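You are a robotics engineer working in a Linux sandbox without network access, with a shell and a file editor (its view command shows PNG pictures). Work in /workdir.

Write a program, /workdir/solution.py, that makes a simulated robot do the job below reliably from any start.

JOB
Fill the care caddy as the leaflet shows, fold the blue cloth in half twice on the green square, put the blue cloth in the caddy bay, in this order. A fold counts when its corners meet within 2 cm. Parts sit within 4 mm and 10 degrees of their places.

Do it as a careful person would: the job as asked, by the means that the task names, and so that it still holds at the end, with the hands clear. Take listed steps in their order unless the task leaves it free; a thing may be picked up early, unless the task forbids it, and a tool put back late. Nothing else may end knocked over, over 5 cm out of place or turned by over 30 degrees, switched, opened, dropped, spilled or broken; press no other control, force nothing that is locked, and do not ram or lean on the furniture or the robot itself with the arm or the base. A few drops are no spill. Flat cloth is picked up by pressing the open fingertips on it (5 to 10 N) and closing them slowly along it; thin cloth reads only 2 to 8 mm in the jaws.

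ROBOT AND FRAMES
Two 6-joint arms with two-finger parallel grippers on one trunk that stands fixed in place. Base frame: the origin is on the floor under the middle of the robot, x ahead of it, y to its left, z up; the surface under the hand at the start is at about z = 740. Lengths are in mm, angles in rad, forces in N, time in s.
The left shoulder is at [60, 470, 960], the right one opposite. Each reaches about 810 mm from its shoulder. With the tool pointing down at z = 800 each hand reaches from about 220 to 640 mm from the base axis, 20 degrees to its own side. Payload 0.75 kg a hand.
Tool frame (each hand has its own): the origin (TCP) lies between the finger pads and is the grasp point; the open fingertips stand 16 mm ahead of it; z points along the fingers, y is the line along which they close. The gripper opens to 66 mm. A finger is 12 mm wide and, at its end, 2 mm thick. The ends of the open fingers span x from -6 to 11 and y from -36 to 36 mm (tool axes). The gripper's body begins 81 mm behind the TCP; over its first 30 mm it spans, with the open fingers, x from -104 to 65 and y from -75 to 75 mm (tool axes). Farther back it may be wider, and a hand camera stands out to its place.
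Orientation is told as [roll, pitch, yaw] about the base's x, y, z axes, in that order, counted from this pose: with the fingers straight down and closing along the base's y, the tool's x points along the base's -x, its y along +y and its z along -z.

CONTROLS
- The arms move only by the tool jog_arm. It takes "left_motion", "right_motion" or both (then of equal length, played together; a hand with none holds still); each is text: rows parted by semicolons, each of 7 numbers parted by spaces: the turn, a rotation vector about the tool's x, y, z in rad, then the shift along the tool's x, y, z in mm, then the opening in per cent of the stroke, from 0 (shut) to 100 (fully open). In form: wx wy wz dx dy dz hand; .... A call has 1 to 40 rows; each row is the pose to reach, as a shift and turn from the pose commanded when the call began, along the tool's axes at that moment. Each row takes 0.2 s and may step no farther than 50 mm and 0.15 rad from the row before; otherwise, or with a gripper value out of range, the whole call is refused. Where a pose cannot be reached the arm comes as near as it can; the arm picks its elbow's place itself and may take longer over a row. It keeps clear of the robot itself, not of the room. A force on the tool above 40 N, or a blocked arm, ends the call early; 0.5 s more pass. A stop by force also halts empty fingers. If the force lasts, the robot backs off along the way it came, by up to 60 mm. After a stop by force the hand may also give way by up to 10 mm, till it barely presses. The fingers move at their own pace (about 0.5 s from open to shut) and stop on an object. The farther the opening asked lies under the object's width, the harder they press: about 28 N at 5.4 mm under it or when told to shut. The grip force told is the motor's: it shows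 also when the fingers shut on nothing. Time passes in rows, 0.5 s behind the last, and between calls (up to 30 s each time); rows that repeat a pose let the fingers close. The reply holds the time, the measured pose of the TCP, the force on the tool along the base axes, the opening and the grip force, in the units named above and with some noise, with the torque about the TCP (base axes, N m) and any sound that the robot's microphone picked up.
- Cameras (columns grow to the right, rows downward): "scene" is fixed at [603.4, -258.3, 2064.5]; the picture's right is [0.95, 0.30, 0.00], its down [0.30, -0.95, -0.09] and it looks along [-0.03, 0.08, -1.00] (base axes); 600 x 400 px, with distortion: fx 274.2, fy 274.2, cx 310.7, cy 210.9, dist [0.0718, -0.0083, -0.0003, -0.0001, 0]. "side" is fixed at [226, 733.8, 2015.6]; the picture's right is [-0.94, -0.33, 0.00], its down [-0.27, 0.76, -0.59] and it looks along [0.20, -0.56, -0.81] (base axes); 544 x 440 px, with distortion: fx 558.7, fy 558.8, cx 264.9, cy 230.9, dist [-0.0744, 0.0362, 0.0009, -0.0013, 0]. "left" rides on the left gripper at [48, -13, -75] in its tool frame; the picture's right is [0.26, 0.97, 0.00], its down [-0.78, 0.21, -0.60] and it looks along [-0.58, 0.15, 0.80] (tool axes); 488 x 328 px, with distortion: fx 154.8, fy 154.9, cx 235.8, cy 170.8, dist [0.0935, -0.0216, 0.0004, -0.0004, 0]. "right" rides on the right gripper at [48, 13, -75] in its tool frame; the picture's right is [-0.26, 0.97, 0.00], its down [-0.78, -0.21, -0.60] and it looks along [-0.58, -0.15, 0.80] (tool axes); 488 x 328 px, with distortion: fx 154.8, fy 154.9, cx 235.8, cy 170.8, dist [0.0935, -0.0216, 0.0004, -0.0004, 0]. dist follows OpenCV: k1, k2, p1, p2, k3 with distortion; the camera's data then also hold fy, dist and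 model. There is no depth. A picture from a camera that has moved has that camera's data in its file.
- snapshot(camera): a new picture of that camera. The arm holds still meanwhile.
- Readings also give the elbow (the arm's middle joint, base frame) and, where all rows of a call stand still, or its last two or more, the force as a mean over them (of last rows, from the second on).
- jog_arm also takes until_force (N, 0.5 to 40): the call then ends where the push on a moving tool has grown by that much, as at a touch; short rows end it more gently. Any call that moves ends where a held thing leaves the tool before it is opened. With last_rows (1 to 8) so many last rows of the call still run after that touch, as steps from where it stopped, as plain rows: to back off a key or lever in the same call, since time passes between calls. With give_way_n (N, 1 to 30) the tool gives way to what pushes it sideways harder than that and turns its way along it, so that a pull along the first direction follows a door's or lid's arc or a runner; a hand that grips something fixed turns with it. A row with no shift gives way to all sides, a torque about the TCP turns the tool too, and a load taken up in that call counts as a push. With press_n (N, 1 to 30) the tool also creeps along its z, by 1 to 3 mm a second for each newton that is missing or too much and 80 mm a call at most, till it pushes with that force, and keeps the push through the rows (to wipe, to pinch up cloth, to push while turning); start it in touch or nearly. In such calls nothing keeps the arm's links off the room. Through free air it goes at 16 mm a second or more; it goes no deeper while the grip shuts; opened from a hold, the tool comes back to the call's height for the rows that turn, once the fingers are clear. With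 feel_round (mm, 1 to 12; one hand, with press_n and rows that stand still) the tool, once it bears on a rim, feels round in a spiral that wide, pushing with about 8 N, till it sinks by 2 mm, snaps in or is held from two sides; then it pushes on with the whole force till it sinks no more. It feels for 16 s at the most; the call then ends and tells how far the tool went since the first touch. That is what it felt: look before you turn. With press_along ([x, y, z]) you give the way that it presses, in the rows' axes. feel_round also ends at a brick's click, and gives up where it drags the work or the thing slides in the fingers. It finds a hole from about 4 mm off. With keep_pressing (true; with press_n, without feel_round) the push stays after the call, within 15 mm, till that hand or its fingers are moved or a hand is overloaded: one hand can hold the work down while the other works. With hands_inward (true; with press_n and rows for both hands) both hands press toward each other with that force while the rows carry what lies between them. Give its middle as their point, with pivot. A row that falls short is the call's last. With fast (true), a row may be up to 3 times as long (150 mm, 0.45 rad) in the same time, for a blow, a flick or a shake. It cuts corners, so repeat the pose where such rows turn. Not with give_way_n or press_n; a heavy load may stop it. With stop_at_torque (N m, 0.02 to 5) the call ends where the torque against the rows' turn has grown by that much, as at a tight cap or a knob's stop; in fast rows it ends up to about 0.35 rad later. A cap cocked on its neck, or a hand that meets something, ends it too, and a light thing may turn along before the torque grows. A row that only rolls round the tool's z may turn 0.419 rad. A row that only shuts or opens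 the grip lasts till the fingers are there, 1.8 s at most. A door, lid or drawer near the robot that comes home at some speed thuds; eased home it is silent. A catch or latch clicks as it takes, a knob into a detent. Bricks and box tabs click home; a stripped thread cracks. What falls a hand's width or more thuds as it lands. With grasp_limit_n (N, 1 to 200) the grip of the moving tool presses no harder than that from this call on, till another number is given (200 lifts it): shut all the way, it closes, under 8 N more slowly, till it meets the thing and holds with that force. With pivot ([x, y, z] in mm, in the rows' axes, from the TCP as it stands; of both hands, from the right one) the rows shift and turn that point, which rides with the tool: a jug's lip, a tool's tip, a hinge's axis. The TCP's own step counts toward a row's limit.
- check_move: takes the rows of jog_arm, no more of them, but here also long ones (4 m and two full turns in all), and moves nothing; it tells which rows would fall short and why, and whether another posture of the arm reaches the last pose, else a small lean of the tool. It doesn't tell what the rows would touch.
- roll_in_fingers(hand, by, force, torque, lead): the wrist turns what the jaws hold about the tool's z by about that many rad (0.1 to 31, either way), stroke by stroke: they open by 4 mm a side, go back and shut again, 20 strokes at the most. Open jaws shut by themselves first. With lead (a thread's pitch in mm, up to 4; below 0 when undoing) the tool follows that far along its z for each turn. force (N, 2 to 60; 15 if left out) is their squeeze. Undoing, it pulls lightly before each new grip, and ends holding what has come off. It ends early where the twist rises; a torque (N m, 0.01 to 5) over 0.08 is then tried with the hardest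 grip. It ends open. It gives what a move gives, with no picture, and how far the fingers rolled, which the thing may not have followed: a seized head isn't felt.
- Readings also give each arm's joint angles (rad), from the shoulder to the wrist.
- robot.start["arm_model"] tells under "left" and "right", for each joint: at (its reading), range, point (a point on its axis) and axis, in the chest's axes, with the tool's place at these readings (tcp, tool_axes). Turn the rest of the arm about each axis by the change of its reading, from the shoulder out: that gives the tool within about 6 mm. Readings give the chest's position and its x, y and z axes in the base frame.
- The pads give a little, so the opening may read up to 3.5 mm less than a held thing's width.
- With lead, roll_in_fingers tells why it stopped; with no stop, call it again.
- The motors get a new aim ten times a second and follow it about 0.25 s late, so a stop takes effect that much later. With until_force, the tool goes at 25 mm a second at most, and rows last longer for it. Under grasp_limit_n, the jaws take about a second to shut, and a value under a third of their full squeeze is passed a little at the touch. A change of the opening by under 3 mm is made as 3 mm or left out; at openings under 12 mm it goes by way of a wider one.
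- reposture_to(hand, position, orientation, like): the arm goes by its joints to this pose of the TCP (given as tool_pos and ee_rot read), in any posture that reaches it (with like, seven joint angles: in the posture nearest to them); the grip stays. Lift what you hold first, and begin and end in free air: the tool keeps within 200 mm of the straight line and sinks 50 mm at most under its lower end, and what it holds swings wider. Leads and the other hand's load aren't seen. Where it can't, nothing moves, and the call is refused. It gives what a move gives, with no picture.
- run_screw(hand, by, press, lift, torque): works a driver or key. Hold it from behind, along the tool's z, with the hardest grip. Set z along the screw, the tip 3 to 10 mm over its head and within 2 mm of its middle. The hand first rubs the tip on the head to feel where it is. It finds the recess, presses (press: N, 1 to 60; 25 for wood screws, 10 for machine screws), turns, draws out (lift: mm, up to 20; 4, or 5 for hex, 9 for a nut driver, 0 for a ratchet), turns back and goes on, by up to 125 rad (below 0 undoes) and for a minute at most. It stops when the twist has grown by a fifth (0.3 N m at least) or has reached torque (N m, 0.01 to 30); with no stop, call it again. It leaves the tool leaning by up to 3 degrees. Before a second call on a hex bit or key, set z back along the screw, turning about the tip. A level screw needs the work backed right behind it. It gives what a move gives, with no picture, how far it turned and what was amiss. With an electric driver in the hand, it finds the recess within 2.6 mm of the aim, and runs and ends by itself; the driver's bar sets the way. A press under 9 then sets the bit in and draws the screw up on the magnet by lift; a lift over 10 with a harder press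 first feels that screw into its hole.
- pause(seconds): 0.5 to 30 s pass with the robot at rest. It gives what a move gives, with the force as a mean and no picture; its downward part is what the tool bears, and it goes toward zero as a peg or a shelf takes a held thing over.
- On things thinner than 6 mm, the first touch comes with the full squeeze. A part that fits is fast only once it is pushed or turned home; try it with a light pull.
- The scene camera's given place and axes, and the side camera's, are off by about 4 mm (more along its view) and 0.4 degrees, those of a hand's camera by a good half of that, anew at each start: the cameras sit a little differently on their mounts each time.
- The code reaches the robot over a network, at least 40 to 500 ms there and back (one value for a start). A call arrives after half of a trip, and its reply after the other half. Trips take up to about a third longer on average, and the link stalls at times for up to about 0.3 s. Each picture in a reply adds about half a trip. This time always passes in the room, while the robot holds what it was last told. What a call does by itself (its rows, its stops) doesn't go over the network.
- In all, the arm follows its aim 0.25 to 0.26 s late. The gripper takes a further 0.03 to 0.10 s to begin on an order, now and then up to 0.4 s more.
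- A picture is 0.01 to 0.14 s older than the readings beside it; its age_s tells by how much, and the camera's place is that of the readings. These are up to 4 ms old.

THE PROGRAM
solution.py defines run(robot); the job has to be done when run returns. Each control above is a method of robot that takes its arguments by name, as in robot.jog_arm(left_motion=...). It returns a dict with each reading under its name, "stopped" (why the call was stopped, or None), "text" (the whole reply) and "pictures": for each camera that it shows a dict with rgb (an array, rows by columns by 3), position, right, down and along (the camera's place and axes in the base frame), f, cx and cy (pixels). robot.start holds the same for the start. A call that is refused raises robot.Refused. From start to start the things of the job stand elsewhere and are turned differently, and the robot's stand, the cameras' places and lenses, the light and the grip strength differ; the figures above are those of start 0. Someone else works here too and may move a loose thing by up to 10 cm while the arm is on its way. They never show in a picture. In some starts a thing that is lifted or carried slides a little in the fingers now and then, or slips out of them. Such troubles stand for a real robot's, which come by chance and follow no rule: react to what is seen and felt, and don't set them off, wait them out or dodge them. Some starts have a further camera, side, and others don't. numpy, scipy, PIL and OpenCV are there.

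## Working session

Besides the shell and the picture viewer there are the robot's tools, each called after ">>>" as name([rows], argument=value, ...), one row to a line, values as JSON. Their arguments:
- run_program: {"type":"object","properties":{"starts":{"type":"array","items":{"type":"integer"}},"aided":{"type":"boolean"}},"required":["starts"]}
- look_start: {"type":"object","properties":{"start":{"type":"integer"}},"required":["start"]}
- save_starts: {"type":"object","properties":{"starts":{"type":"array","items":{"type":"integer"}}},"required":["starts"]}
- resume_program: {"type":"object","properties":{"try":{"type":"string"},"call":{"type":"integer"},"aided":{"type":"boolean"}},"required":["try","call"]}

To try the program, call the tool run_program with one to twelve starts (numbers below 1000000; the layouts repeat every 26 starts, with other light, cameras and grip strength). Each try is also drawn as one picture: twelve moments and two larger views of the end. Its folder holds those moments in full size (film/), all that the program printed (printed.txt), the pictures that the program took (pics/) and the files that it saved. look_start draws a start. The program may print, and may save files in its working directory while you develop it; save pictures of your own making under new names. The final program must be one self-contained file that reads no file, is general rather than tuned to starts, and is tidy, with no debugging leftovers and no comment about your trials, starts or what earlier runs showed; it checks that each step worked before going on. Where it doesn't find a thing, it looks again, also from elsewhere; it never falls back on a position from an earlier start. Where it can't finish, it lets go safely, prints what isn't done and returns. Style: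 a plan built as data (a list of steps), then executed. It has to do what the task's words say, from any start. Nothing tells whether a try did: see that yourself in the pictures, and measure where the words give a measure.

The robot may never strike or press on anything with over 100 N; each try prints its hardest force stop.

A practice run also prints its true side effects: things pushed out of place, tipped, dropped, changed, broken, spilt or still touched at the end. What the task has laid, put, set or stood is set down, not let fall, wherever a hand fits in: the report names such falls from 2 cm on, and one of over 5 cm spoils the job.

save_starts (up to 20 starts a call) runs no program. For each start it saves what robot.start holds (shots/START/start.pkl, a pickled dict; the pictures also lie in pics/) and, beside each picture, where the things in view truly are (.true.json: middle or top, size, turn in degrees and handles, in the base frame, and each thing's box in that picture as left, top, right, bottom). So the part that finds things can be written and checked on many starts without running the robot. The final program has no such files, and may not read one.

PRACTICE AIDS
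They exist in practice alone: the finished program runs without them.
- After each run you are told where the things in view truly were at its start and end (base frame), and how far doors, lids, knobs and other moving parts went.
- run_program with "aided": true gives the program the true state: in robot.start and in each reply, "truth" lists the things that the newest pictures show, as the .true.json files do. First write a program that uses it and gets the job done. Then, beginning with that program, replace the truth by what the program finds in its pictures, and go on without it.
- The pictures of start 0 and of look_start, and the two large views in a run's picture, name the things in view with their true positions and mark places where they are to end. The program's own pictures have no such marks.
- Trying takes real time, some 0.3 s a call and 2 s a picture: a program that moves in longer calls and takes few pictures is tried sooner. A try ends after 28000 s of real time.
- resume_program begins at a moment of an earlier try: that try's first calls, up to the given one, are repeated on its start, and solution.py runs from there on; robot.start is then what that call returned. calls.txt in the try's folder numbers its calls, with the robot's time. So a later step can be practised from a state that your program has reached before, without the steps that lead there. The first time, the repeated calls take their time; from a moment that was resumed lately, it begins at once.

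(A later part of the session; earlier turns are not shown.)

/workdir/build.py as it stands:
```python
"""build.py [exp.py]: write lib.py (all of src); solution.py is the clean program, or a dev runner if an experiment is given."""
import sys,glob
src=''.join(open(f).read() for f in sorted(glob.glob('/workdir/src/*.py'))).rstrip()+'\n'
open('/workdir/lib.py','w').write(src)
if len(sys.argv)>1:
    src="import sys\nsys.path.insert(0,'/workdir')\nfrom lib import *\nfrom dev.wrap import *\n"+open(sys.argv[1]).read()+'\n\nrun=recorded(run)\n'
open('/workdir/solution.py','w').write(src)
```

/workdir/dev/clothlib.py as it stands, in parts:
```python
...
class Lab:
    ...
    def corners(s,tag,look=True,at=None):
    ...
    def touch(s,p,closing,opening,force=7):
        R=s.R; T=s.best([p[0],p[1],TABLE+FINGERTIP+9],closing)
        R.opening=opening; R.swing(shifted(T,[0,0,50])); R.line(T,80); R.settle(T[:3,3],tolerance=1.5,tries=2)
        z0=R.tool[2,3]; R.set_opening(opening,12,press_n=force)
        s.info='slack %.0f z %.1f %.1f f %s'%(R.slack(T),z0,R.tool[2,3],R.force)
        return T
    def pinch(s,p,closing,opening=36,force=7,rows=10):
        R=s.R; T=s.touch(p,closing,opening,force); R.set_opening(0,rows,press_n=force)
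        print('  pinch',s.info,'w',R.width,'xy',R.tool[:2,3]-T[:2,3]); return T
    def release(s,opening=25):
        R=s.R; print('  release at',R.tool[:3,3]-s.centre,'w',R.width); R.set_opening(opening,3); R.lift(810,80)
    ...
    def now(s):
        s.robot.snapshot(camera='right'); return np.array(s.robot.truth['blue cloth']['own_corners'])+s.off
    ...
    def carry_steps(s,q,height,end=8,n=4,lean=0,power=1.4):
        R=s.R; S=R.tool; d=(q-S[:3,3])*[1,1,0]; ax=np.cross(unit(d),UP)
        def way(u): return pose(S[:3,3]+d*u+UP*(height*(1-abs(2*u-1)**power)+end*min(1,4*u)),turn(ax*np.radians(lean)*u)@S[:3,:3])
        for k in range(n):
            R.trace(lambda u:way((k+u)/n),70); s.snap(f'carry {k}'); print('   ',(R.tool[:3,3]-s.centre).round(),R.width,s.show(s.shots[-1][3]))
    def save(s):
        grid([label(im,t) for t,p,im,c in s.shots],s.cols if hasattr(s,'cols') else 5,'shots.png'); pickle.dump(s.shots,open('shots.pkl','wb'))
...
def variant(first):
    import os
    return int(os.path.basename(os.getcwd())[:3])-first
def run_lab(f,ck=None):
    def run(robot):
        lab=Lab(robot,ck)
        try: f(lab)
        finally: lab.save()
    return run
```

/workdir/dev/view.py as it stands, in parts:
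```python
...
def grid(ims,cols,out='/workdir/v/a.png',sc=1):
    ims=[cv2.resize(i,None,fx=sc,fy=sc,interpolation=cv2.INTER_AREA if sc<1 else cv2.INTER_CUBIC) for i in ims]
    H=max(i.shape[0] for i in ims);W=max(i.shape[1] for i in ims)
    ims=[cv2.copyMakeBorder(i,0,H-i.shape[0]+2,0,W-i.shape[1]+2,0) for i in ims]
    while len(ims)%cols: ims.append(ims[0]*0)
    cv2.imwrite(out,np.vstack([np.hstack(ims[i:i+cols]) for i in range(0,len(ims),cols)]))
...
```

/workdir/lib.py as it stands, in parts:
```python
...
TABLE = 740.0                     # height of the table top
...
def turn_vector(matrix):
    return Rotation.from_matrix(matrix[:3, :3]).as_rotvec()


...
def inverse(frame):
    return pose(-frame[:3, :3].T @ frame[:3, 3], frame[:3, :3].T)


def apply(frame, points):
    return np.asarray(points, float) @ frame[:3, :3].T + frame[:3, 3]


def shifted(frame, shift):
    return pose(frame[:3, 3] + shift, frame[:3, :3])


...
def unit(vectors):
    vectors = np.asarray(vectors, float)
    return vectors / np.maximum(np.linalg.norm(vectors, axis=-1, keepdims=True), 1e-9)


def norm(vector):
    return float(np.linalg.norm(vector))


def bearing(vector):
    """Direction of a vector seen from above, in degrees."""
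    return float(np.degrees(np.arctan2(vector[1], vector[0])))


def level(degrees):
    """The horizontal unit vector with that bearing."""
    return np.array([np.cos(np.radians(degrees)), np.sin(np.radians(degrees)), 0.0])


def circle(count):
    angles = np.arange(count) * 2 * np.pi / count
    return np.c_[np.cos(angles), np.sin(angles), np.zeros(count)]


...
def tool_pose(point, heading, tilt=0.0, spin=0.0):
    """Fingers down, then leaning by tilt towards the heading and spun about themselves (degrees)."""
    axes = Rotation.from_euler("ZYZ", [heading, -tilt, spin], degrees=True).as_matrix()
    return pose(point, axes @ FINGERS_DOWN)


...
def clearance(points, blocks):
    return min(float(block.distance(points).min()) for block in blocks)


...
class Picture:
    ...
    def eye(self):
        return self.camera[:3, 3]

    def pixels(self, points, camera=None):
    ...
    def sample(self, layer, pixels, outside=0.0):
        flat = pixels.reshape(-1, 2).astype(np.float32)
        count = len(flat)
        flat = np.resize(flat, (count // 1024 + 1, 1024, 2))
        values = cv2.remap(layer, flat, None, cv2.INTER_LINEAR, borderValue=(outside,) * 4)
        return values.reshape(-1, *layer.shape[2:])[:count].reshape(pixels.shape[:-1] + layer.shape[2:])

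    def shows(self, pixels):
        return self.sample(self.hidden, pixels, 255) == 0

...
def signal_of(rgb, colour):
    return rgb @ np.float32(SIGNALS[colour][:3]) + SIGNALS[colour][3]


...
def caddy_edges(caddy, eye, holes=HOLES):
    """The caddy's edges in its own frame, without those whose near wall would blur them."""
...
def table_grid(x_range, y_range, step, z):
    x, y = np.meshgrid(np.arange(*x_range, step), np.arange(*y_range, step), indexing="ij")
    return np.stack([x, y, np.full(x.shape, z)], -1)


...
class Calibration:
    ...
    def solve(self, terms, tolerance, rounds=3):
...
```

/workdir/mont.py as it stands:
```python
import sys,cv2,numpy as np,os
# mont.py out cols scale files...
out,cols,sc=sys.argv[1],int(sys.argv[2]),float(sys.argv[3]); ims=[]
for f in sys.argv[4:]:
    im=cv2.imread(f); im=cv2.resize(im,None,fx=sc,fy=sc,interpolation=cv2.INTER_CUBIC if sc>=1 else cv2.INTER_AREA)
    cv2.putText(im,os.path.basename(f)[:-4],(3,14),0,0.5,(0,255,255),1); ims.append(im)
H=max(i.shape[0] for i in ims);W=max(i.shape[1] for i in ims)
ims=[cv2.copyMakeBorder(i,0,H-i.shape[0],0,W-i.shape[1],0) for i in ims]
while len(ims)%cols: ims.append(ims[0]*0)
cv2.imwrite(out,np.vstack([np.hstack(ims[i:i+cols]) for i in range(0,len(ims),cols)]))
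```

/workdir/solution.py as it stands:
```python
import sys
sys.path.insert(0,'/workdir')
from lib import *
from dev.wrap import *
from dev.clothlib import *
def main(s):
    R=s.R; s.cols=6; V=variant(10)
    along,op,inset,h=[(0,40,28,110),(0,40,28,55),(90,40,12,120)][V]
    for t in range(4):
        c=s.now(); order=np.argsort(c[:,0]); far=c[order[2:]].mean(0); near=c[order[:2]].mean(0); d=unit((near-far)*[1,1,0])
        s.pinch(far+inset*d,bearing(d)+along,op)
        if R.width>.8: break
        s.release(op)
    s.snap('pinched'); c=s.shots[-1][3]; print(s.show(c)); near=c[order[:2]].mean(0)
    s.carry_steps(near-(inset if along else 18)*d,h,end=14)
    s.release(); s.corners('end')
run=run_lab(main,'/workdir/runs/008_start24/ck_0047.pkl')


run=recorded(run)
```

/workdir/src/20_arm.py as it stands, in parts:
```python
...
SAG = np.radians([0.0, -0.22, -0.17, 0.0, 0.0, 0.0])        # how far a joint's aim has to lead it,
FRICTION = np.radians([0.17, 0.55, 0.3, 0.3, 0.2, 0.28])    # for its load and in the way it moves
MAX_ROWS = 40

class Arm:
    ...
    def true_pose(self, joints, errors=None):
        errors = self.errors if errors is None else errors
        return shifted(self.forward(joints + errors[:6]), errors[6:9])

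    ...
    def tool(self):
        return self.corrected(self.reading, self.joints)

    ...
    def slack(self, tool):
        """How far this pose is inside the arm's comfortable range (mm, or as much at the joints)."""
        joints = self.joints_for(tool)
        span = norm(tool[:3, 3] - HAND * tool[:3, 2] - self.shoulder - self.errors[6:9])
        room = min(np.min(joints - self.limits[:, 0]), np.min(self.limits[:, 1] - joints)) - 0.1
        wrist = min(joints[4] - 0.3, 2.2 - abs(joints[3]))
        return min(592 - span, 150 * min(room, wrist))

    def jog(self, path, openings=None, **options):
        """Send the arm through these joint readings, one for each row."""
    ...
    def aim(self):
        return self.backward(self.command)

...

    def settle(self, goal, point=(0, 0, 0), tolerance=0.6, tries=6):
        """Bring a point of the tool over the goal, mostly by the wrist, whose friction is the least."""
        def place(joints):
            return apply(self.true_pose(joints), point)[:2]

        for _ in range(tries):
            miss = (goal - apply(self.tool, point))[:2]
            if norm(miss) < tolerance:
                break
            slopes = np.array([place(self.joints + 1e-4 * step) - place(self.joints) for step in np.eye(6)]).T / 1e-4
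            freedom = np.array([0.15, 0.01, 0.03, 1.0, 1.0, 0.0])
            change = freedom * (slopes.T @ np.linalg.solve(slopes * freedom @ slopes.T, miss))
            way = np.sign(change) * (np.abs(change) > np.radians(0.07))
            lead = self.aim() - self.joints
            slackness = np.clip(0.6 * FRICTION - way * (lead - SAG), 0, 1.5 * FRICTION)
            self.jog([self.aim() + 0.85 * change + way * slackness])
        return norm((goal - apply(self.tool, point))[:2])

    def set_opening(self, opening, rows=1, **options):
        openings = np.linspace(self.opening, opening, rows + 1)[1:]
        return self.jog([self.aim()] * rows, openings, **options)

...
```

>>> resume_program(try="008_start24", call=47, aided=true)

```text
start 24: the program ran to its end; ended at 177 s after 19 calls; force stops 0; side effects: none; picture: runs/011_start24/film.png
truly, at the start (base frame, mm): grease tub middle [373.0, 199.0, 764.0], turned 75.0 degrees; oil bottle middle [365.0, 24.0, 785.0], turned -178.0 degrees; red nozzle brush middle [331.0, -69.0, 793.0], turned -57.0 degrees; yellow nozzle brush middle [345.0, -159.0, 793.0], turned -97.0 degrees; purple nozzle brush middle [284.0, -88.0, 793.0], turned -58.0 degrees; grease tub lid middle [318.0, 100.0, 746.0], turned 104.0 degrees; oil bottle cap middle [329.0, -208.0, 749.0], turned 140.0 degrees; blue cloth middle [506.0, -219.0, 741.0], its own corners [[357.0, -76.0, 741.0], [363.0, -357.0, 741.0], [646.0, -356.0, 741.0], [641.0, -76.0, 743.0]], 100% lying open; green square top [577.0, -565.0, 740.0], turned 90.0 degrees; caddy bay top [512.0, 50.0, 744.0], turned 90.0 degrees; care caddy middle [512.0, 105.0, 750.0], turned -90.0 degrees; caddy leaflet middle [747.0, 32.0, 873.0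], turned -91.0 degrees
truly, at the end (base frame, mm): grease tub middle [373.0, 199.0, 764.0], turned 75.0 degrees; oil bottle middle [365.0, 24.0, 785.0], turned -178.0 degrees; red nozzle brush middle [331.0, -69.0, 793.0], turned -57.0 degrees; yellow nozzle brush middle [345.0, -159.0, 793.0], turned -97.0 degrees; purple nozzle brush middle [284.0, -88.0, 793.0], turned -58.0 degrees; grease tub lid middle [318.0, 100.0, 746.0], turned 104.0 degrees; oil bottle cap middle [328.0, -212.0, 749.0], turned -88.0 degrees; blue cloth middle [382.0, -465.0, 745.0], its own corners [[310.0, -319.0, 741.0], [314.0, -601.0, 741.0], [442.0, -532.0, 754.0], [442.0, -408.0, 745.0]], 49% lying open; green square top [577.0, -565.0, 740.0], turned 90.0 degrees; caddy bay top [512.0, 50.0, 744.0], turned 90.0 degrees; fuse carton middle [562.0, 663.0, 750.0], turned -96.0 degrees; white spares box right front ear middle [480.0, 770.0, 741.0], turned to -0.0 degrees (shut 90.0, open 0.0); care caddy middle [512.0, 105.0, 750.0], turned -90.0 degrees; filter cartridge middle [652.0, 668.0, 750.0], turned -90.0 degrees
truly, parts that move: white spares box right front ear turns from 90 (shut) to 0 (open) degrees: -0 at the start, -0 to -0 on the way, -0 at the end
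  pinch slack 55 z 763.7 756.8 f [-2.7  0.3 10.2] w 2.1 xy [ 3.7 -0.5]
[[-112, 151, 1], [-117, -127, 1], [166, -129, 1], [171, 131, 3]]
    [67.  3. 68.] 2.1 [[-115, 152, 1], [-120, -129, 1], [140, -86, 1], [145, 81, 1]]
    [13.  5. 90.] 2.1 [[-115, 152, 1], [-120, -129, 1], [91, -35, 1], [83, 40, 1]]
    [-42.   7.  72.] 2.1 [[-115, 152, 1], [-120, -129, 1], [44, -67, 1], [49, 58, 1]]
    [-97.   9.  38.] 2.1 [[-125, 152, 1], [-122, -130, 1], [7, -60, 14], [5, 62, 5]]
  release at [-96.8   9.3  38.2] w 2.1
end [[-126, 152, 1], [-122, -130, 1], [6, -61, 14], [6, 63, 5]] top 773.0 open 0.49
calls 19 wall 66 cpu 1
```

>>> resume_program(try="008_start24", call=47, aided=true)

```text
start 24: the program ran to its end; ended at 174 s after 20 calls; force stops 0; side effects: none; picture: runs/012_start24/film.png
truly, at the start (base frame, mm): grease tub middle [373.0, 199.0, 764.0], turned 75.0 degrees; oil bottle middle [365.0, 24.0, 785.0], turned -178.0 degrees; red nozzle brush middle [331.0, -69.0, 793.0], turned -57.0 degrees; yellow nozzle brush middle [345.0, -159.0, 793.0], turned -97.0 degrees; purple nozzle brush middle [284.0, -88.0, 793.0], turned -58.0 degrees; grease tub lid middle [318.0, 100.0, 746.0], turned 104.0 degrees; oil bottle cap middle [329.0, -208.0, 749.0], turned 140.0 degrees; blue cloth middle [506.0, -219.0, 741.0], its own corners [[357.0, -76.0, 741.0], [363.0, -357.0, 741.0], [646.0, -356.0, 741.0], [641.0, -76.0, 743.0]], 100% lying open; green square top [577.0, -565.0, 740.0], turned 90.0 degrees; caddy bay top [512.0, 50.0, 744.0], turned 90.0 degrees; care caddy middle [512.0, 105.0, 750.0], turned -90.0 degrees; caddy leaflet middle [747.0, 32.0, 873.0], turned -91.0 degrees
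truly, at the end (base frame, mm): grease tub middle [373.0, 199.0, 764.0], turned 75.0 degrees; oil bottle middle [365.0, 24.0, 785.0], turned -178.0 degrees; red nozzle brush middle [331.0, -69.0, 793.0], turned -57.0 degrees; yellow nozzle brush middle [345.0, -159.0, 793.0], turned -97.0 degrees; purple nozzle brush middle [284.0, -88.0, 793.0], turned -58.0 degrees; grease tub lid middle [318.0, 100.0, 746.0], turned 104.0 degrees; oil bottle cap middle [328.0, -212.0, 749.0], turned -88.0 degrees; blue cloth middle [378.0, -470.0, 747.0], its own corners [[313.0, -323.0, 741.0], [320.0, -604.0, 741.0], [436.0, -493.0, 759.0], [425.0, -488.0, 754.0]], 42% lying open; green square top [577.0, -565.0, 740.0], turned 90.0 degrees; caddy bay top [512.0, 50.0, 744.0], turned 90.0 degrees; fuse carton middle [562.0, 663.0, 750.0], turned -96.0 degrees; white spares box right front ear middle [480.0, 770.0, 741.0], turned to -0.0 degrees (shut 90.0, open 0.0); care caddy middle [512.0, 105.0, 750.0], turned -90.0 degrees; filter cartridge middle [652.0, 668.0, 750.0], turned -90.0 degrees
truly, parts that move: white spares box right front ear turns from 90 (shut) to 0 (open) degrees: -0 at the start, -0 to -0 on the way, -0 at the end
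  pinch slack 48 z 763.4 757.3 f [-11.1  -0.4  10.6] w 2.3 xy [3.4 1.6]
[[-119, 148, 1], [-113, -134, 1], [170, -113, 1], [163, 122, 3]]
    [ 77.   2. 106.] 2.3 [[-123, 148, 1], [-114, -134, 1], [135, -50, 1], [124, 42, 1]]
    [ 18.   3. 155.] 2.3 [[-123, 148, 1], [-113, -134, 1], [59, 12, 19], [46, 3, 19]]
    [-44.   4. 111.] 2.3 [[-123, 148, 1], [-113, -134, 1], [31, -5, 1], [9, -17, 9]]
    [-104.    5.   38.] 2.3 [[-123, 148, 1], [-116, -133, 1], [1, -20, 17], [-11, -17, 14]]
  release at [-103.6    5.    38.4] w 2.3
end [[-123, 148, 1], [-116, -133, 1], [0, -22, 19], [-11, -17, 14]] top 785.0 open 0.42
calls 20 wall 57 cpu 1
```

```bash
cd /workdir; python mont.py v/a.png 1 0.75 runs/01[012]_start24/shots.png
```

```text
(no output)
```

View /workdir/v/a.png

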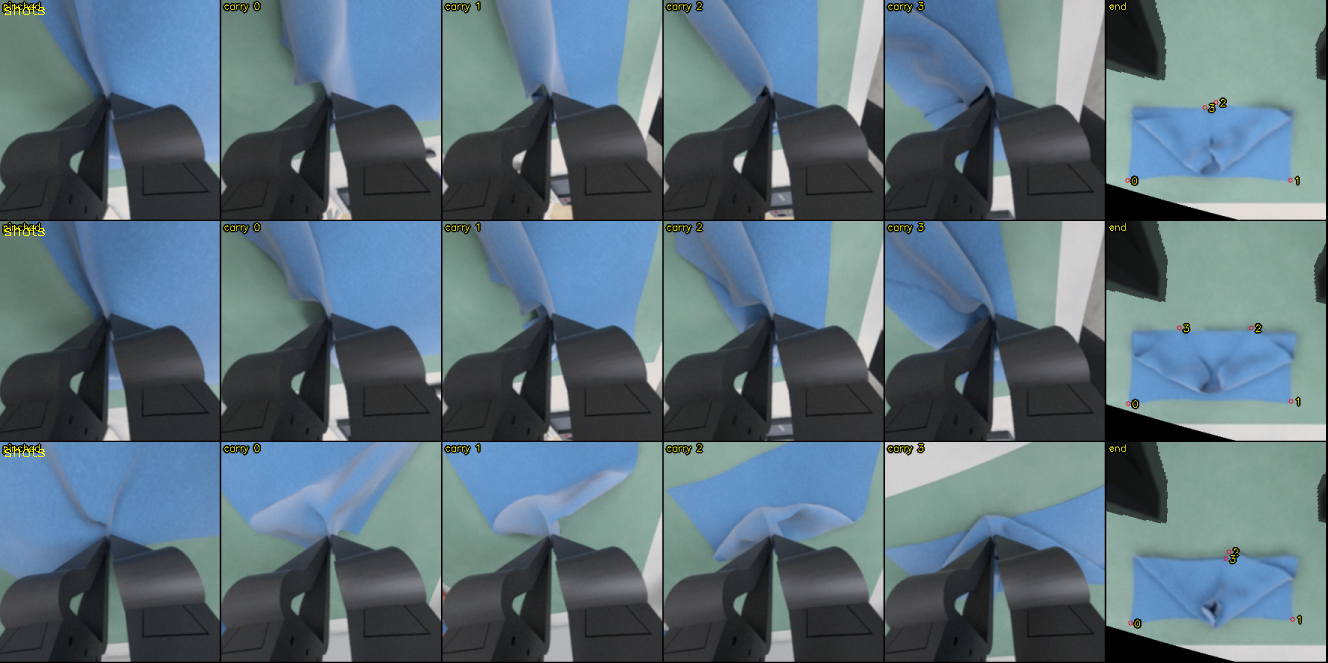

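```bash
cd /workdir; python - <<'E'
s=open('src/20_arm.py').read()
i=s.index('    def settle(');j=s.index('    def set_opening')
s=s[:i]+'''    def settle(self, tool, across=0.7, lean=3.0, point=(0, 0, 0), tries=6):
        """Work off what friction leaves between a point of the tool and its place at that pose, seen from above.

        across (mm) and lean (degrees) say what may be left; the wrist, which sticks least, does the most.
        """
        allowed = np.r_[across, across, np.radians([lean, lean, 2.0])]

        def miss_of(at):
            return np.r_[(apply(tool, point) - apply(at, point))[:2], turn_vector(tool @ inverse(at))] / allowed

        for _ in range(tries):
            miss = miss_of(self.tool)
            if max(norm(miss[:2]), norm(miss[2:4]), abs(miss[4])) < 1:
                return True
            here = miss_of(self.true_pose(self.joints))
            slopes = np.array([here - miss_of(self.true_pose(self.joints + 1e-3 * step))
                               for step in np.diag(AGILITY)]).T / 1e-3
            change = AGILITY * (slopes.T @ np.linalg.solve(slopes @ slopes.T + 0.1 * np.eye(5), miss))
            change *= min(1, np.radians(3) / np.abs(change).max())
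            way = np.sign(change) * (np.abs(change) > np.radians(0.07))
            lead = self.aim() - self.joints
            self.jog([self.aim() + 0.85 * change + way * np.clip(0.6 * FRICTION - way * (lead - SAG), 0, 1.5 * FRICTION)])
        return False

'''+s[j:]
s=s.replace("MAX_ROWS = 40","AGILITY = np.radians([0.3, 0.07, 0.14, 0.8, 0.8, 0.8])      # how much of a fine correction each joint takes on\nMAX_ROWS = 40")
open('src/20_arm.py','w').write(s)
s=open('dev/clothlib.py').read()
s=s.replace("R.settle(T[:3,3],tolerance=1.5,tries=2)","R.settle(T,3,.3,tries=3)")
s=s.replace("s.info='slack %.0f z %.1f %.1f f %s'%(R.slack(T),z0,R.tool[2,3],R.force)","s.info='z %.1f %.1f tilt %.1f'%(z0,R.tool[2,3],np.degrees(R.tool[2,1]))")
s=s.replace('''    def save(s):''','''    def inward(s,p,corner,r=45):
        g=table_grid((-r,r),(-r,r),2,0).reshape(-1,3); g=g[np.hypot(g[:,0],g[:,1])<r]; uv=p.pixels(g+corner*[1,1,0]+[0,0,TABLE+2])
        b=(signal_of(p.sample(p.rgb,uv),'blue')>.12)&p.shows(uv)
        return unit(g[b].mean(0))
    def save(s):''')
open('dev/clothlib.py','w').write(s)
E
cat > exp/cloth5.py <<'E'
from dev.clothlib import *
def main(s):
    R=s.R; s.cols=7; V=variant(13)
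    mode,h=[('across',125),('across',70),('edge',125)][V]
    c=s.now()
    for k,(a,b,o) in enumerate([(2,1,3),(3,0,2)]):
        for t in range(3):
            if k==0: diag=unit((c.mean(0)-c[a])*[1,1,0])
            else: diag=s.inward(s.shots[-1][1],c[a])
            if mode=='across' or k: s.pinch(c[a]+32*diag,bearing(diag)+90,40)
            else: e=unit(c[o]-c[a]); s.pinch(c[a]+27*e+12*unit(c[b]-c[a]),bearing(e),40)
            if R.width>.8: break
            s.release(40); c=s.corners('failed')
        c=s.now()
        s.carry_steps(c[b]+20*unit(c[1-b]-c[b])+[15,0,0],h if k==0 else 70,end=12,n=2 if k else 3)
        s.release(); c=s.corners(f'end{k}')
run=run_lab(main,'/workdir/runs/008_start24/ck_0047.pkl')
E
python build.py exp/cloth5.py
```

```text
(no output)
```

>>> resume_program(try="008_start24", call=47, aided=true)

```text
start 24: the program ran to its end; ended at 218 s after 39 calls; force stops 0; side effects: none; picture: runs/013_start24/film.png
truly, at the start (base frame, mm): grease tub middle [373.0, 199.0, 764.0], turned 75.0 degrees; oil bottle middle [365.0, 24.0, 785.0], turned -178.0 degrees; red nozzle brush middle [331.0, -69.0, 793.0], turned -57.0 degrees; yellow nozzle brush middle [345.0, -159.0, 793.0], turned -97.0 degrees; purple nozzle brush middle [284.0, -88.0, 793.0], turned -58.0 degrees; grease tub lid middle [318.0, 100.0, 746.0], turned 104.0 degrees; oil bottle cap middle [329.0, -208.0, 749.0], turned 140.0 degrees; blue cloth middle [506.0, -219.0, 741.0], its own corners [[357.0, -76.0, 741.0], [363.0, -357.0, 741.0], [646.0, -356.0, 741.0], [641.0, -76.0, 743.0]], 100% lying open; green square top [577.0, -565.0, 740.0], turned 90.0 degrees; caddy bay top [512.0, 50.0, 744.0], turned 90.0 degrees; care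 caddy middle [512.0, 105.0, 750.0], turned -90.0 degrees; caddy leaflet middle [747.0, 32.0, 873.0], turned -91.0 degrees
truly, at the end (base frame, mm): grease tub middle [373.0, 199.0, 764.0], turned 75.0 degrees; oil bottle middle [365.0, 24.0, 785.0], turned -178.0 degrees; red nozzle brush middle [331.0, -69.0, 793.0], turned -57.0 degrees; yellow nozzle brush middle [345.0, -159.0, 793.0], turned -97.0 degrees; purple nozzle brush middle [284.0, -88.0, 793.0], turned -58.0 degrees; grease tub lid middle [318.0, 100.0, 746.0], turned 104.0 degrees; oil bottle cap middle [328.0, -212.0, 749.0], turned -88.0 degrees; blue cloth middle [362.0, -439.0, 746.0], its own corners [[316.0, -296.0, 741.0], [311.0, -577.0, 741.0], [396.0, -556.0, 751.0], [389.0, -344.0, 754.0]], 38% lying open; green square top [577.0, -565.0, 740.0], turned 90.0 degrees; caddy bay top [512.0, 50.0, 744.0], turned 90.0 degrees; fuse carton middle [562.0, 663.0, 750.0], turned -96.0 degrees; white spares box right front ear middle [480.0, 770.0, 741.0], turned to -0.0 degrees (shut 90.0, open 0.0); care caddy middle [512.0, 105.0, 750.0], turned -90.0 degrees; filter cartridge middle [652.0, 668.0, 750.0], turned -90.0 degrees
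truly, parts that move: white spares box right front ear turns from 90 (shut) to 0 (open) degrees: -0 at the start, -0 to -0 on the way, -0 at the end
  pinch z 764.3 756.3 tilt 0.2 w 2.3 xy [2.4 0.5]
    [  49. -116.  128.] 2.3 [[-122, 147, 1], [-124, -136, 1], [57, -142, 117], [142, 49, 3]]
    [ -27. -117.  131.] 2.3 [[-122, 147, 1], [-125, -135, 1], [-19, -143, 119], [103, -8, 3]]
    [-103. -119.   35.] 2.3 [[-122, 147, 1], [-124, -135, 1], [-94, -146, 24], [87, -22, 3]]
  release at [-103.  -119.4   35.2] w 2.3
end0 [[-122, 147, 1], [-124, -136, 1], [-84, -150, 25], [87, -22, 3]] top 775.0 open 0.55
  pinch z 765.3 757.2 tilt -0.1 w 0.0 xy [3.3 0.5]
  release at [ 58.4 -15.6  17.1] w 0.0
failed [[-105, 149, 1], [-125, -133, 1], [-77, -162, 10], [96, -16, 3]] top 773.0 open 0.56
  pinch z 765.5 757.2 tilt 0.1 w 2.1 xy [2.9 1.4]
    [ -6.  59. 103.] 2.1 [[-102, 151, 1], [-125, -130, 1], [-48, -135, 12], [22, 69, 73]]
    [-78. 127.  35.] 2.1 [[-120, 175, 1], [-125, -106, 1], [-39, -85, 11], [-50, 137, 10]]
  release at [-78.3 127.4  34.8] w 2.1
end1 [[-120, 175, 1], [-125, -106, 1], [-40, -85, 11], [-47, 127, 14]] top 770.0 open 0.38
calls 39 wall 137 cpu 1
```

>>> resume_program(try="008_start24", call=47, aided=true)

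```text
start 24: the program ran to its end; ended at 205 s after 30 calls; force stops 0; side effects: none; picture: runs/014_start24/film.png
truly, at the start (base frame, mm): grease tub middle [373.0, 199.0, 764.0], turned 75.0 degrees; oil bottle middle [365.0, 24.0, 785.0], turned -178.0 degrees; red nozzle brush middle [331.0, -69.0, 793.0], turned -57.0 degrees; yellow nozzle brush middle [345.0, -159.0, 793.0], turned -97.0 degrees; purple nozzle brush middle [284.0, -88.0, 793.0], turned -58.0 degrees; grease tub lid middle [318.0, 100.0, 746.0], turned 104.0 degrees; oil bottle cap middle [329.0, -208.0, 749.0], turned 140.0 degrees; blue cloth middle [506.0, -219.0, 741.0], its own corners [[357.0, -76.0, 741.0], [363.0, -357.0, 741.0], [646.0, -356.0, 741.0], [641.0, -76.0, 743.0]], 100% lying open; green square top [577.0, -565.0, 740.0], turned 90.0 degrees; caddy bay top [512.0, 50.0, 744.0], turned 90.0 degrees; care caddy middle [512.0, 105.0, 750.0], turned -90.0 degrees; caddy leaflet middle [747.0, 32.0, 873.0], turned -91.0 degrees
truly, at the end (base frame, mm): grease tub middle [373.0, 199.0, 764.0], turned 75.0 degrees; oil bottle middle [365.0, 24.0, 785.0], turned -178.0 degrees; red nozzle brush middle [331.0, -69.0, 793.0], turned -57.0 degrees; yellow nozzle brush middle [345.0, -159.0, 793.0], turned -97.0 degrees; purple nozzle brush middle [284.0, -88.0, 793.0], turned -58.0 degrees; grease tub lid middle [318.0, 100.0, 746.0], turned 104.0 degrees; oil bottle cap middle [328.0, -212.0, 749.0], turned -88.0 degrees; blue cloth middle [388.0, -492.0, 746.0], its own corners [[333.0, -317.0, 741.0], [296.0, -597.0, 741.0], [334.0, -631.0, 759.0], [535.0, -475.0, 744.0]], 57% lying open; green square top [577.0, -565.0, 740.0], turned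 90.0 degrees; caddy bay top [512.0, 50.0, 744.0], turned 90.0 degrees; fuse carton middle [562.0, 663.0, 750.0], turned -96.0 degrees; white spares box right front ear middle [480.0, 770.0, 741.0], turned to -0.0 degrees (shut 90.0, open 0.0); care caddy middle [512.0, 105.0, 750.0], turned -90.0 degrees; filter cartridge middle [652.0, 668.0, 750.0], turned -90.0 degrees
truly, parts that move: white spares box right front ear turns from 90 (shut) to 0 (open) degrees: -0 at the start, -0 to -0 on the way, -0 at the end
  pinch z 764.5 756.3 tilt 0.2 w 2.5 xy [ 4.3 -0.4]
    [  51. -117.   84.] 2.5 [[-124, 152, 1], [-132, -130, 1], [65, -142, 77], [149, 78, 3]]
    [ -26. -118.   88.] 2.5 [[-123, 152, 1], [-132, -130, 1], [-11, -143, 80], [123, 22, 3]]
    [-102. -120.   35.] 2.5 [[-122, 153, 1], [-140, -129, 1], [-88, -145, 27], [89, -16, 3]]
  release at [-102.1 -119.6   34.9] w 2.5
end0 [[-122, 153, 1], [-140, -129, 1], [-75, -138, 33], [90, -16, 3]] top 773.0 open 0.58
  pinch z 765.2 757.2 tilt 0.1 w 4.2 xy [ 3.9 -0.7]
   [70] stopped in row 4 (right hand): the held thing left the tool; the commanded pose is now the measured one ['stopped in row 4 (right hand): the held thing left the tool; the commanded pose is now the measured one']
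    [44.  2. 46.] 0.0 [[-103, 154, 1], [-140, -126, 1], [-102, -160, 19], [99, -4, 4]]
    [-83. 134.  30.] 0.0 [[-103, 154, 1], [-140, -126, 1], [-102, -160, 19], [99, -4, 4]]
  release at [-82.6 133.7  30.1] w 0.0
end1 [[-103, 154, 1], [-140, -126, 1], [-102, -160, 19], [99, -4, 4]] top 768.0 open 0.57
calls 30 wall 101 cpu 1
```

>>> resume_program(try="008_start24", call=47, aided=true)

```text
start 24: the program ran to its end; ended at 244 s after 52 calls; force stops 0; side effects: none; picture: runs/015_start24/film.png
truly, at the start (base frame, mm): grease tub middle [373.0, 199.0, 764.0], turned 75.0 degrees; oil bottle middle [365.0, 24.0, 785.0], turned -178.0 degrees; red nozzle brush middle [331.0, -69.0, 793.0], turned -57.0 degrees; yellow nozzle brush middle [345.0, -159.0, 793.0], turned -97.0 degrees; purple nozzle brush middle [284.0, -88.0, 793.0], turned -58.0 degrees; grease tub lid middle [318.0, 100.0, 746.0], turned 104.0 degrees; oil bottle cap middle [329.0, -208.0, 749.0], turned 140.0 degrees; blue cloth middle [506.0, -219.0, 741.0], its own corners [[357.0, -76.0, 741.0], [363.0, -357.0, 741.0], [646.0, -356.0, 741.0], [641.0, -76.0, 743.0]], 100% lying open; green square top [577.0, -565.0, 740.0], turned 90.0 degrees; caddy bay top [512.0, 50.0, 744.0], turned 90.0 degrees; care caddy middle [512.0, 105.0, 750.0], turned -90.0 degrees; caddy leaflet middle [747.0, 32.0, 873.0], turned -91.0 degrees
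truly, at the end (base frame, mm): grease tub middle [373.0, 199.0, 764.0], turned 75.0 degrees; oil bottle middle [365.0, 24.0, 785.0], turned -178.0 degrees; red nozzle brush middle [331.0, -69.0, 793.0], turned -57.0 degrees; yellow nozzle brush middle [345.0, -159.0, 793.0], turned -97.0 degrees; purple nozzle brush middle [284.0, -88.0, 793.0], turned -58.0 degrees; grease tub lid middle [318.0, 100.0, 746.0], turned 104.0 degrees; oil bottle cap middle [328.0, -212.0, 749.0], turned -88.0 degrees; blue cloth middle [395.0, -495.0, 744.0], its own corners [[333.0, -327.0, 741.0], [309.0, -608.0, 741.0], [346.0, -642.0, 741.0], [524.0, -463.0, 744.0]], 54% lying open; green square top [577.0, -565.0, 740.0], turned 90.0 degrees; caddy bay top [512.0, 50.0, 744.0], turned 90.0 degrees; fuse carton middle [562.0, 663.0, 750.0], turned -96.0 degrees; white spares box right front ear middle [480.0, 770.0, 741.0], turned to -0.0 degrees (shut 90.0, open 0.0); care caddy middle [512.0, 105.0, 750.0], turned -90.0 degrees; filter cartridge middle [652.0, 668.0, 750.0], turned -90.0 degrees
truly, parts that move: white spares box right front ear turns from 90 (shut) to 0 (open) degrees: -0 at the start, -0 to -0 on the way, -0 at the end
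  pinch z 764.2 756.3 tilt 0.0 w 2.5 xy [3.8 3.1]
    [  55. -111.  128.] 2.1 [[-118, 143, 1], [-125, -139, 1], [71, -118, 103], [143, 43, 3]]
    [ -25. -115.  132.] 2.1 [[-117, 143, 1], [-126, -139, 1], [-10, -122, 107], [94, -13, 3]]
    [-107. -120.   36.] 2.1 [[-117, 143, 1], [-126, -139, 1], [-91, -128, 12], [82, -22, 3]]
  release at [-106.8 -119.6   36.3] w 2.1
end0 [[-117, 143, 1], [-126, -139, 1], [-80, -131, 7], [81, -22, 3]] top 763.0 open 0.54
  pinch z 766.5 757.2 tilt 0.1 w 0.0 xy [ 3.2 -0.3]
  release at [ 52.2 -16.7  17.1] w 0.0
failed [[-103, 144, 1], [-127, -137, 1], [-82, -158, 8], [83, -8, 4]] top 766.0 open 0.53
  pinch z 766.5 757.2 tilt 0.1 w 0.0 xy [2.7 0.1]
  release at [53.8 -1.8 17.3] w 0.0
failed [[-103, 144, 1], [-127, -137, 1], [-96, -171, 1], [85, -1, 4]] top 762.0 open 0.54
  pinch z 766.6 757.4 tilt -0.0 w 0.0 xy [3.  0.5]
  release at [55.9  4.7 17.2] w 0.0
failed [[-103, 144, 1], [-127, -137, 1], [-90, -171, 1], [88, 8, 4]] top 762.0 open 0.54
    [-63.  62. 404.] 65.9 [[-103, 144, 1], [-127, -137, 1], [-90, -171, 1], [88, 8, 4]]
    [-91. 125. 335.] 65.9 [[-103, 144, 1], [-127, -137, 1], [-90, -171, 1], [88, 8, 4]]
  release at [-91.3 124.5 335.5] w 65.9
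end1 [[-103, 144, 1], [-127, -137, 1], [-90, -171, 1], [88, 8, 4]] top 762.0 open 0.54
calls 52 wall 137 cpu 1
```

```bash
cd /workdir; python mont.py v/a.png 1 0.68 runs/01[345]_start24/shots.png
```

```text
(no output)
```

View /workdir/v/a.png

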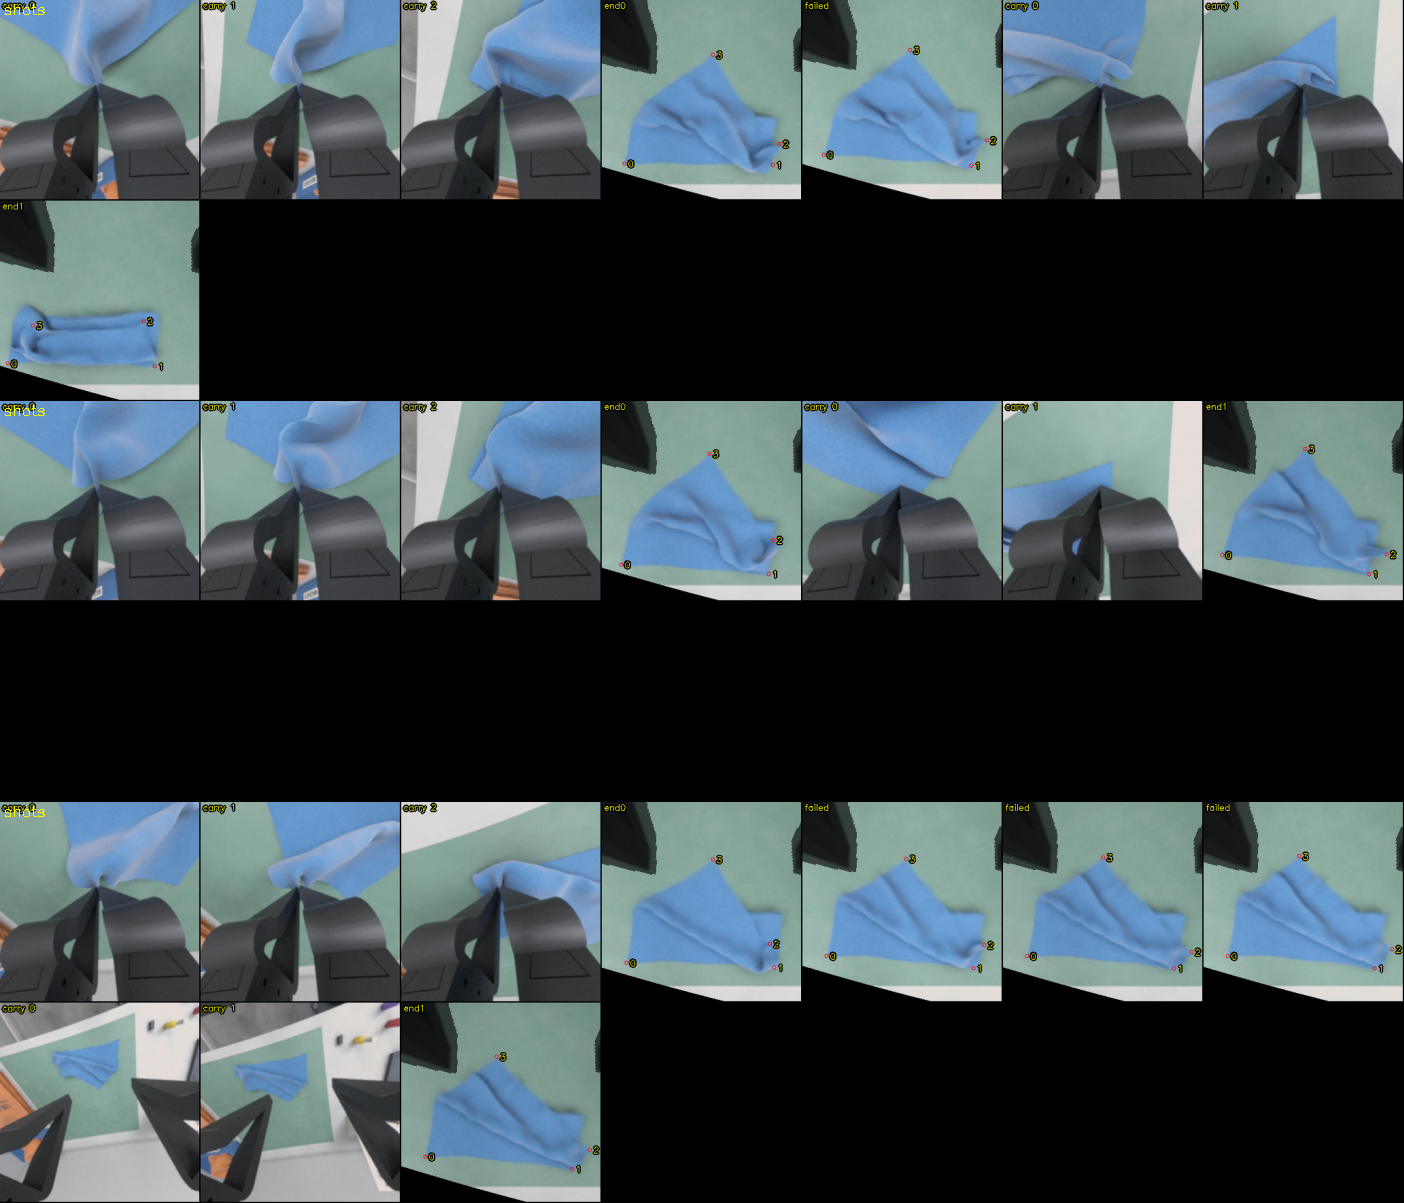

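```bash
cd /workdir; which gcc cc g++ clang; python -c "import numba" ; python -c "import mujoco"; cat > t.py <<'E'
from dev.view import *
import pickle
np.set_printoptions(linewidth=200,suppress=True,precision=1)
for r in('008_start24','008_start18','008_start17'):
    n,(L,R,cal,off),th,_=pickle.load(open(f'runs/{r}/ck_0038.pkl','rb'))
    print(off,cal.square[:3,3]-th['green square']['top'],bearing(cal.square[:3,0]),bearing(cal.caddy[:3,0]),np.degrees(R.errors[:6]),R.errors[6:12],np.degrees(R.errors[12:]))
sh=pickle.load(open('runs/008_start24/shots.pkl','rb')); ims=[]
n,(L,R,cal,off),th,_=pickle.load(open(f'runs/008_start24/ck_0038.pkl','rb'))
for t,p,im,c in sh[:3]:
    im=bgr(p)
    for u in p.pixels(c): cv2.circle(im,tuple(np.round(u).astype(int)),2,(0,0,255),1)
    for u in p.pixels(apply(cal.square,SQUARE_EDGES.points)): cv2.circle(im,tuple(np.round(u).astype(int)),0,(0,0,255),-1)
    ims.append(im)
for p in cal.pictures[7:]:
    im=bgr(p)
    for m,e in((cal.caddy,caddy_edges(cal.caddy,p.eye)),(cal.square,SQUARE_EDGES)):
        for u in p.pixels(apply(m,e.points)): cv2.circle(im,tuple(np.round(u).astype(int)),0,(0,0,255),-1)
    ims.append(im)
grid([ims[0],ims[2]]+ims[3:],3,sc=.85)
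E
python t.py
```

```text
[3.6 1.3 0. ] [1.5 0.  0. ] -0.10237690571445325 -0.30068239482745096 [ 1.3  0.6 -1.  -4.6  1.  -0.7] [ 0.9  1.1  0.5 -0.4  0.7  2.3] [ 0.1  0.1 -0. ]
[-2.1 -1.2  0. ] [-5.4 -4.6  0. ] -0.2638698054957274 -0.4318582330579219 [-1.2 -0.8  0.6  2.7  1.6 -1.5] [ 1.2 -0.8 -0.7  1.3 -1.6  1.7] [-0.2  0.1  0. ]
[5.2 2.  0. ] [7.7 1.2 0. ] 0.22897913390060026 0.20999357849838518 [-0.1 -0.1 -0.   0.9 -2.  -2.7] [-0.9 -1.7 -0.3 -0.5 -0.5  1.8] [ 0.  -0.1 -0. ]which: no gcc in (/usr/local/sbin:/usr/local/bin:/usr/sbin:/usr/bin:/sbin:/bin)
which: no cc in (/usr/local/sbin:/usr/local/bin:/usr/sbin:/usr/bin:/sbin:/bin)
which: no g++ in (/usr/local/sbin:/usr/local/bin:/usr/sbin:/usr/bin:/sbin:/bin)
which: no clang in (/usr/local/sbin:/usr/local/bin:/usr/sbin:/usr/bin:/sbin:/bin)
Traceback (most recent call last):
  File "<string>", line 1, in <module>
    import numba
ModuleNotFoundError: No module named 'numba'
```

View /workdir/v/a.png

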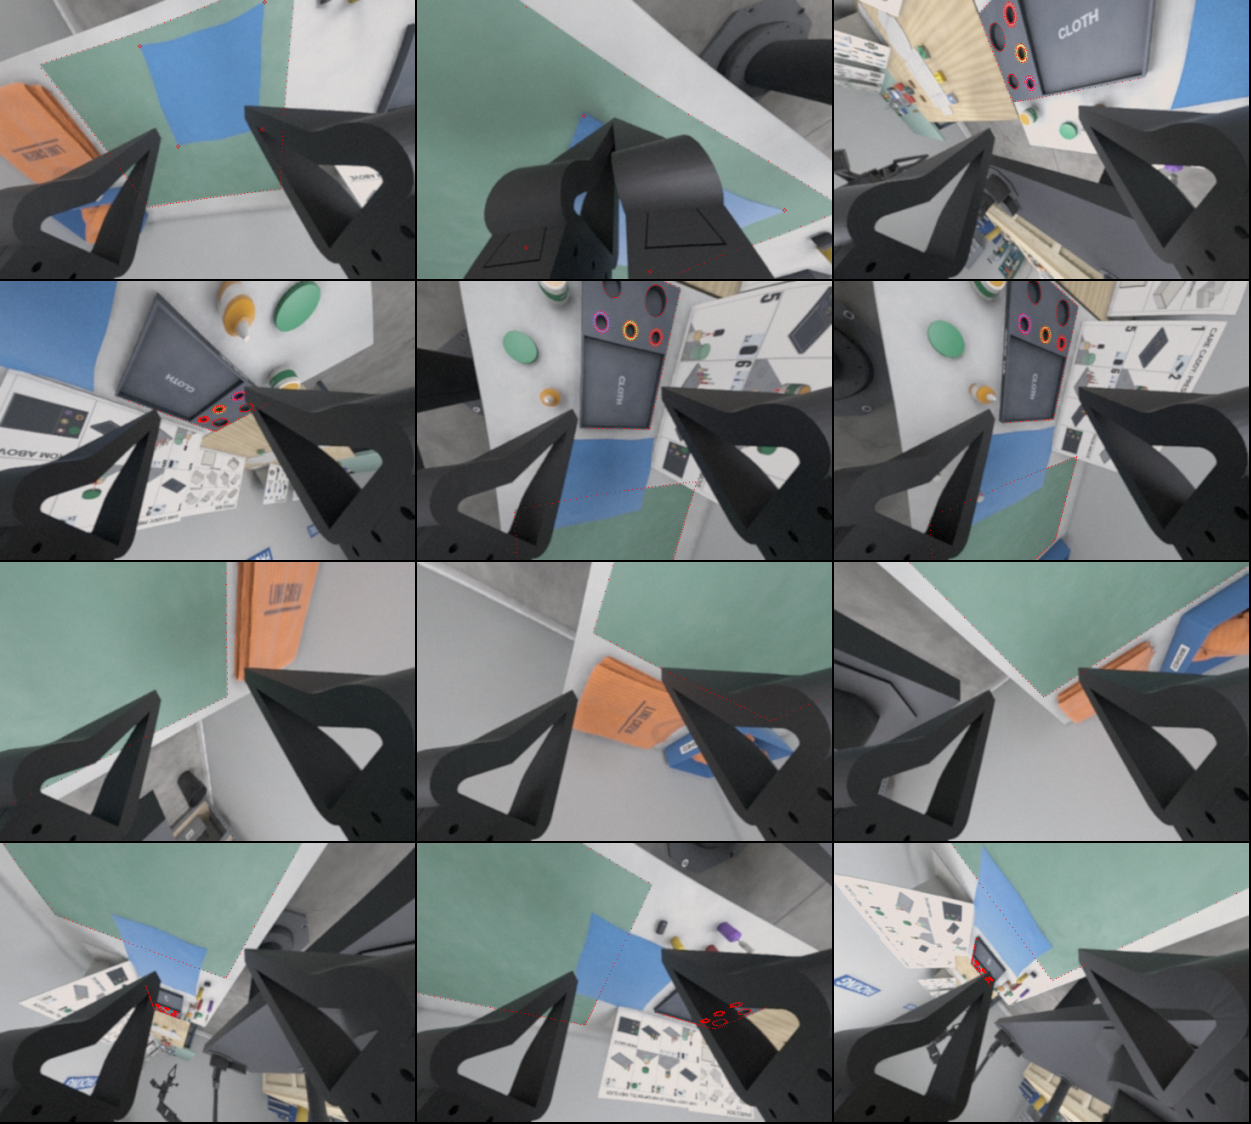

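```bash
cd /workdir; cat > t.py <<'E'
from dev.view import *
import pickle
np.set_printoptions(linewidth=200,suppress=True,precision=1)
n,(L,R,cal,off),th,_=pickle.load(open(f'runs/008_start24/ck_0038.pkl','rb')); R.errors*=0
def tp(p,h,t,sp):
    T=tool_pose((0,0,0),h,t,sp); return shifted(T,p-apply(T,[2,0,16]))
for C in([440,-470],[485,-470],[485,-525],[450,-540]):
  for h in(90,-90,180,0):
    d=level(h); e=level(h+90); c=np.array([*C,745.]); out=[]
    for sp in(0,180):
      for a0,a1 in((0,0),(30,45),(40,50)):
        Ts=[tp(c+s*115*e+k*130*d+[0,0,z],h,t,sp) for s in(-1,1) for k,t,z in((-1,a0,0),(0,(a0-a1)/2,130),(1,-a1,15))]
        out.append((int(min(R.slack(T) for T in Ts)),int(min(clearance(apply(T,HAND_POINTS),ROBOT_BLOCKS) for T in Ts))))
    print(C,h,out)
E
python t.py
```

```text
[440, -470] 90 [(28, 55), (-1, 55), (-11, 55), (29, 55), (0, 55), (-8, 55)]
[440, -470] -90 [(28, 55), (-1, 55), (-11, 55), (29, 55), (0, 55), (-8, 55)]
[440, -470] 180 [(5, 21), (-35, -62), (-67, -73), (32, 52), (-38, -8), (-70, -15)]
[440, -470] 0 [(23, 52), (-83, 4), (-97, -4), (5, 7), (-80, -43), (-94, -59)]
[485, -470] 90 [(23, 100), (-41, 100), (-44, 100), (22, 100), (-40, 100), (-43, 100)]
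[485, -470] -90 [(23, 100), (-41, 100), (-44, 100), (22, 100), (-40, 100), (-43, 100)]
[485, -470] 180 [(2, 54), (-79, -28), (-111, -30), (14, 97), (-83, 26), (-114, 15)]
[485, -470] 0 [(18, 97), (-127, 49), (-141, 33), (2, 50), (-124, -13), (-138, -24)]
[485, -525] 90 [(13, 100), (-36, 100), (-40, 100), (12, 100), (-36, 100), (-41, 100)]
[485, -525] -90 [(16, 100), (-47, 100), (-55, 100), (17, 100), (-45, 100), (-53, 100)]
[485, -525] 180 [(-11, 54), (-91, -28), (-122, -30), (3, 97), (-94, 4), (-125, -6)]
[485, -525] 0 [(7, 97), (-138, 44), (-151, 16), (-11, 50), (-135, -13), (-149, -24)]
[450, -540] 90 [(30, 65), (-12, 65), (-41, 65), (29, 65), (-14, 65), (-41, 65)]
[450, -540] -90 [(24, 65), (-41, 65), (-44, 65), (25, 65), (-40, 65), (-43, 65)]
[450, -540] 180 [(-15, 25), (-91, -57), (-92, -65), (24, 62), (-91, -32), (-95, -43)]
[450, -540] 0 [(20, 62), (-108, 7), (-121, -20), (-15, 16), (-105, -37), (-119, -56)]
```

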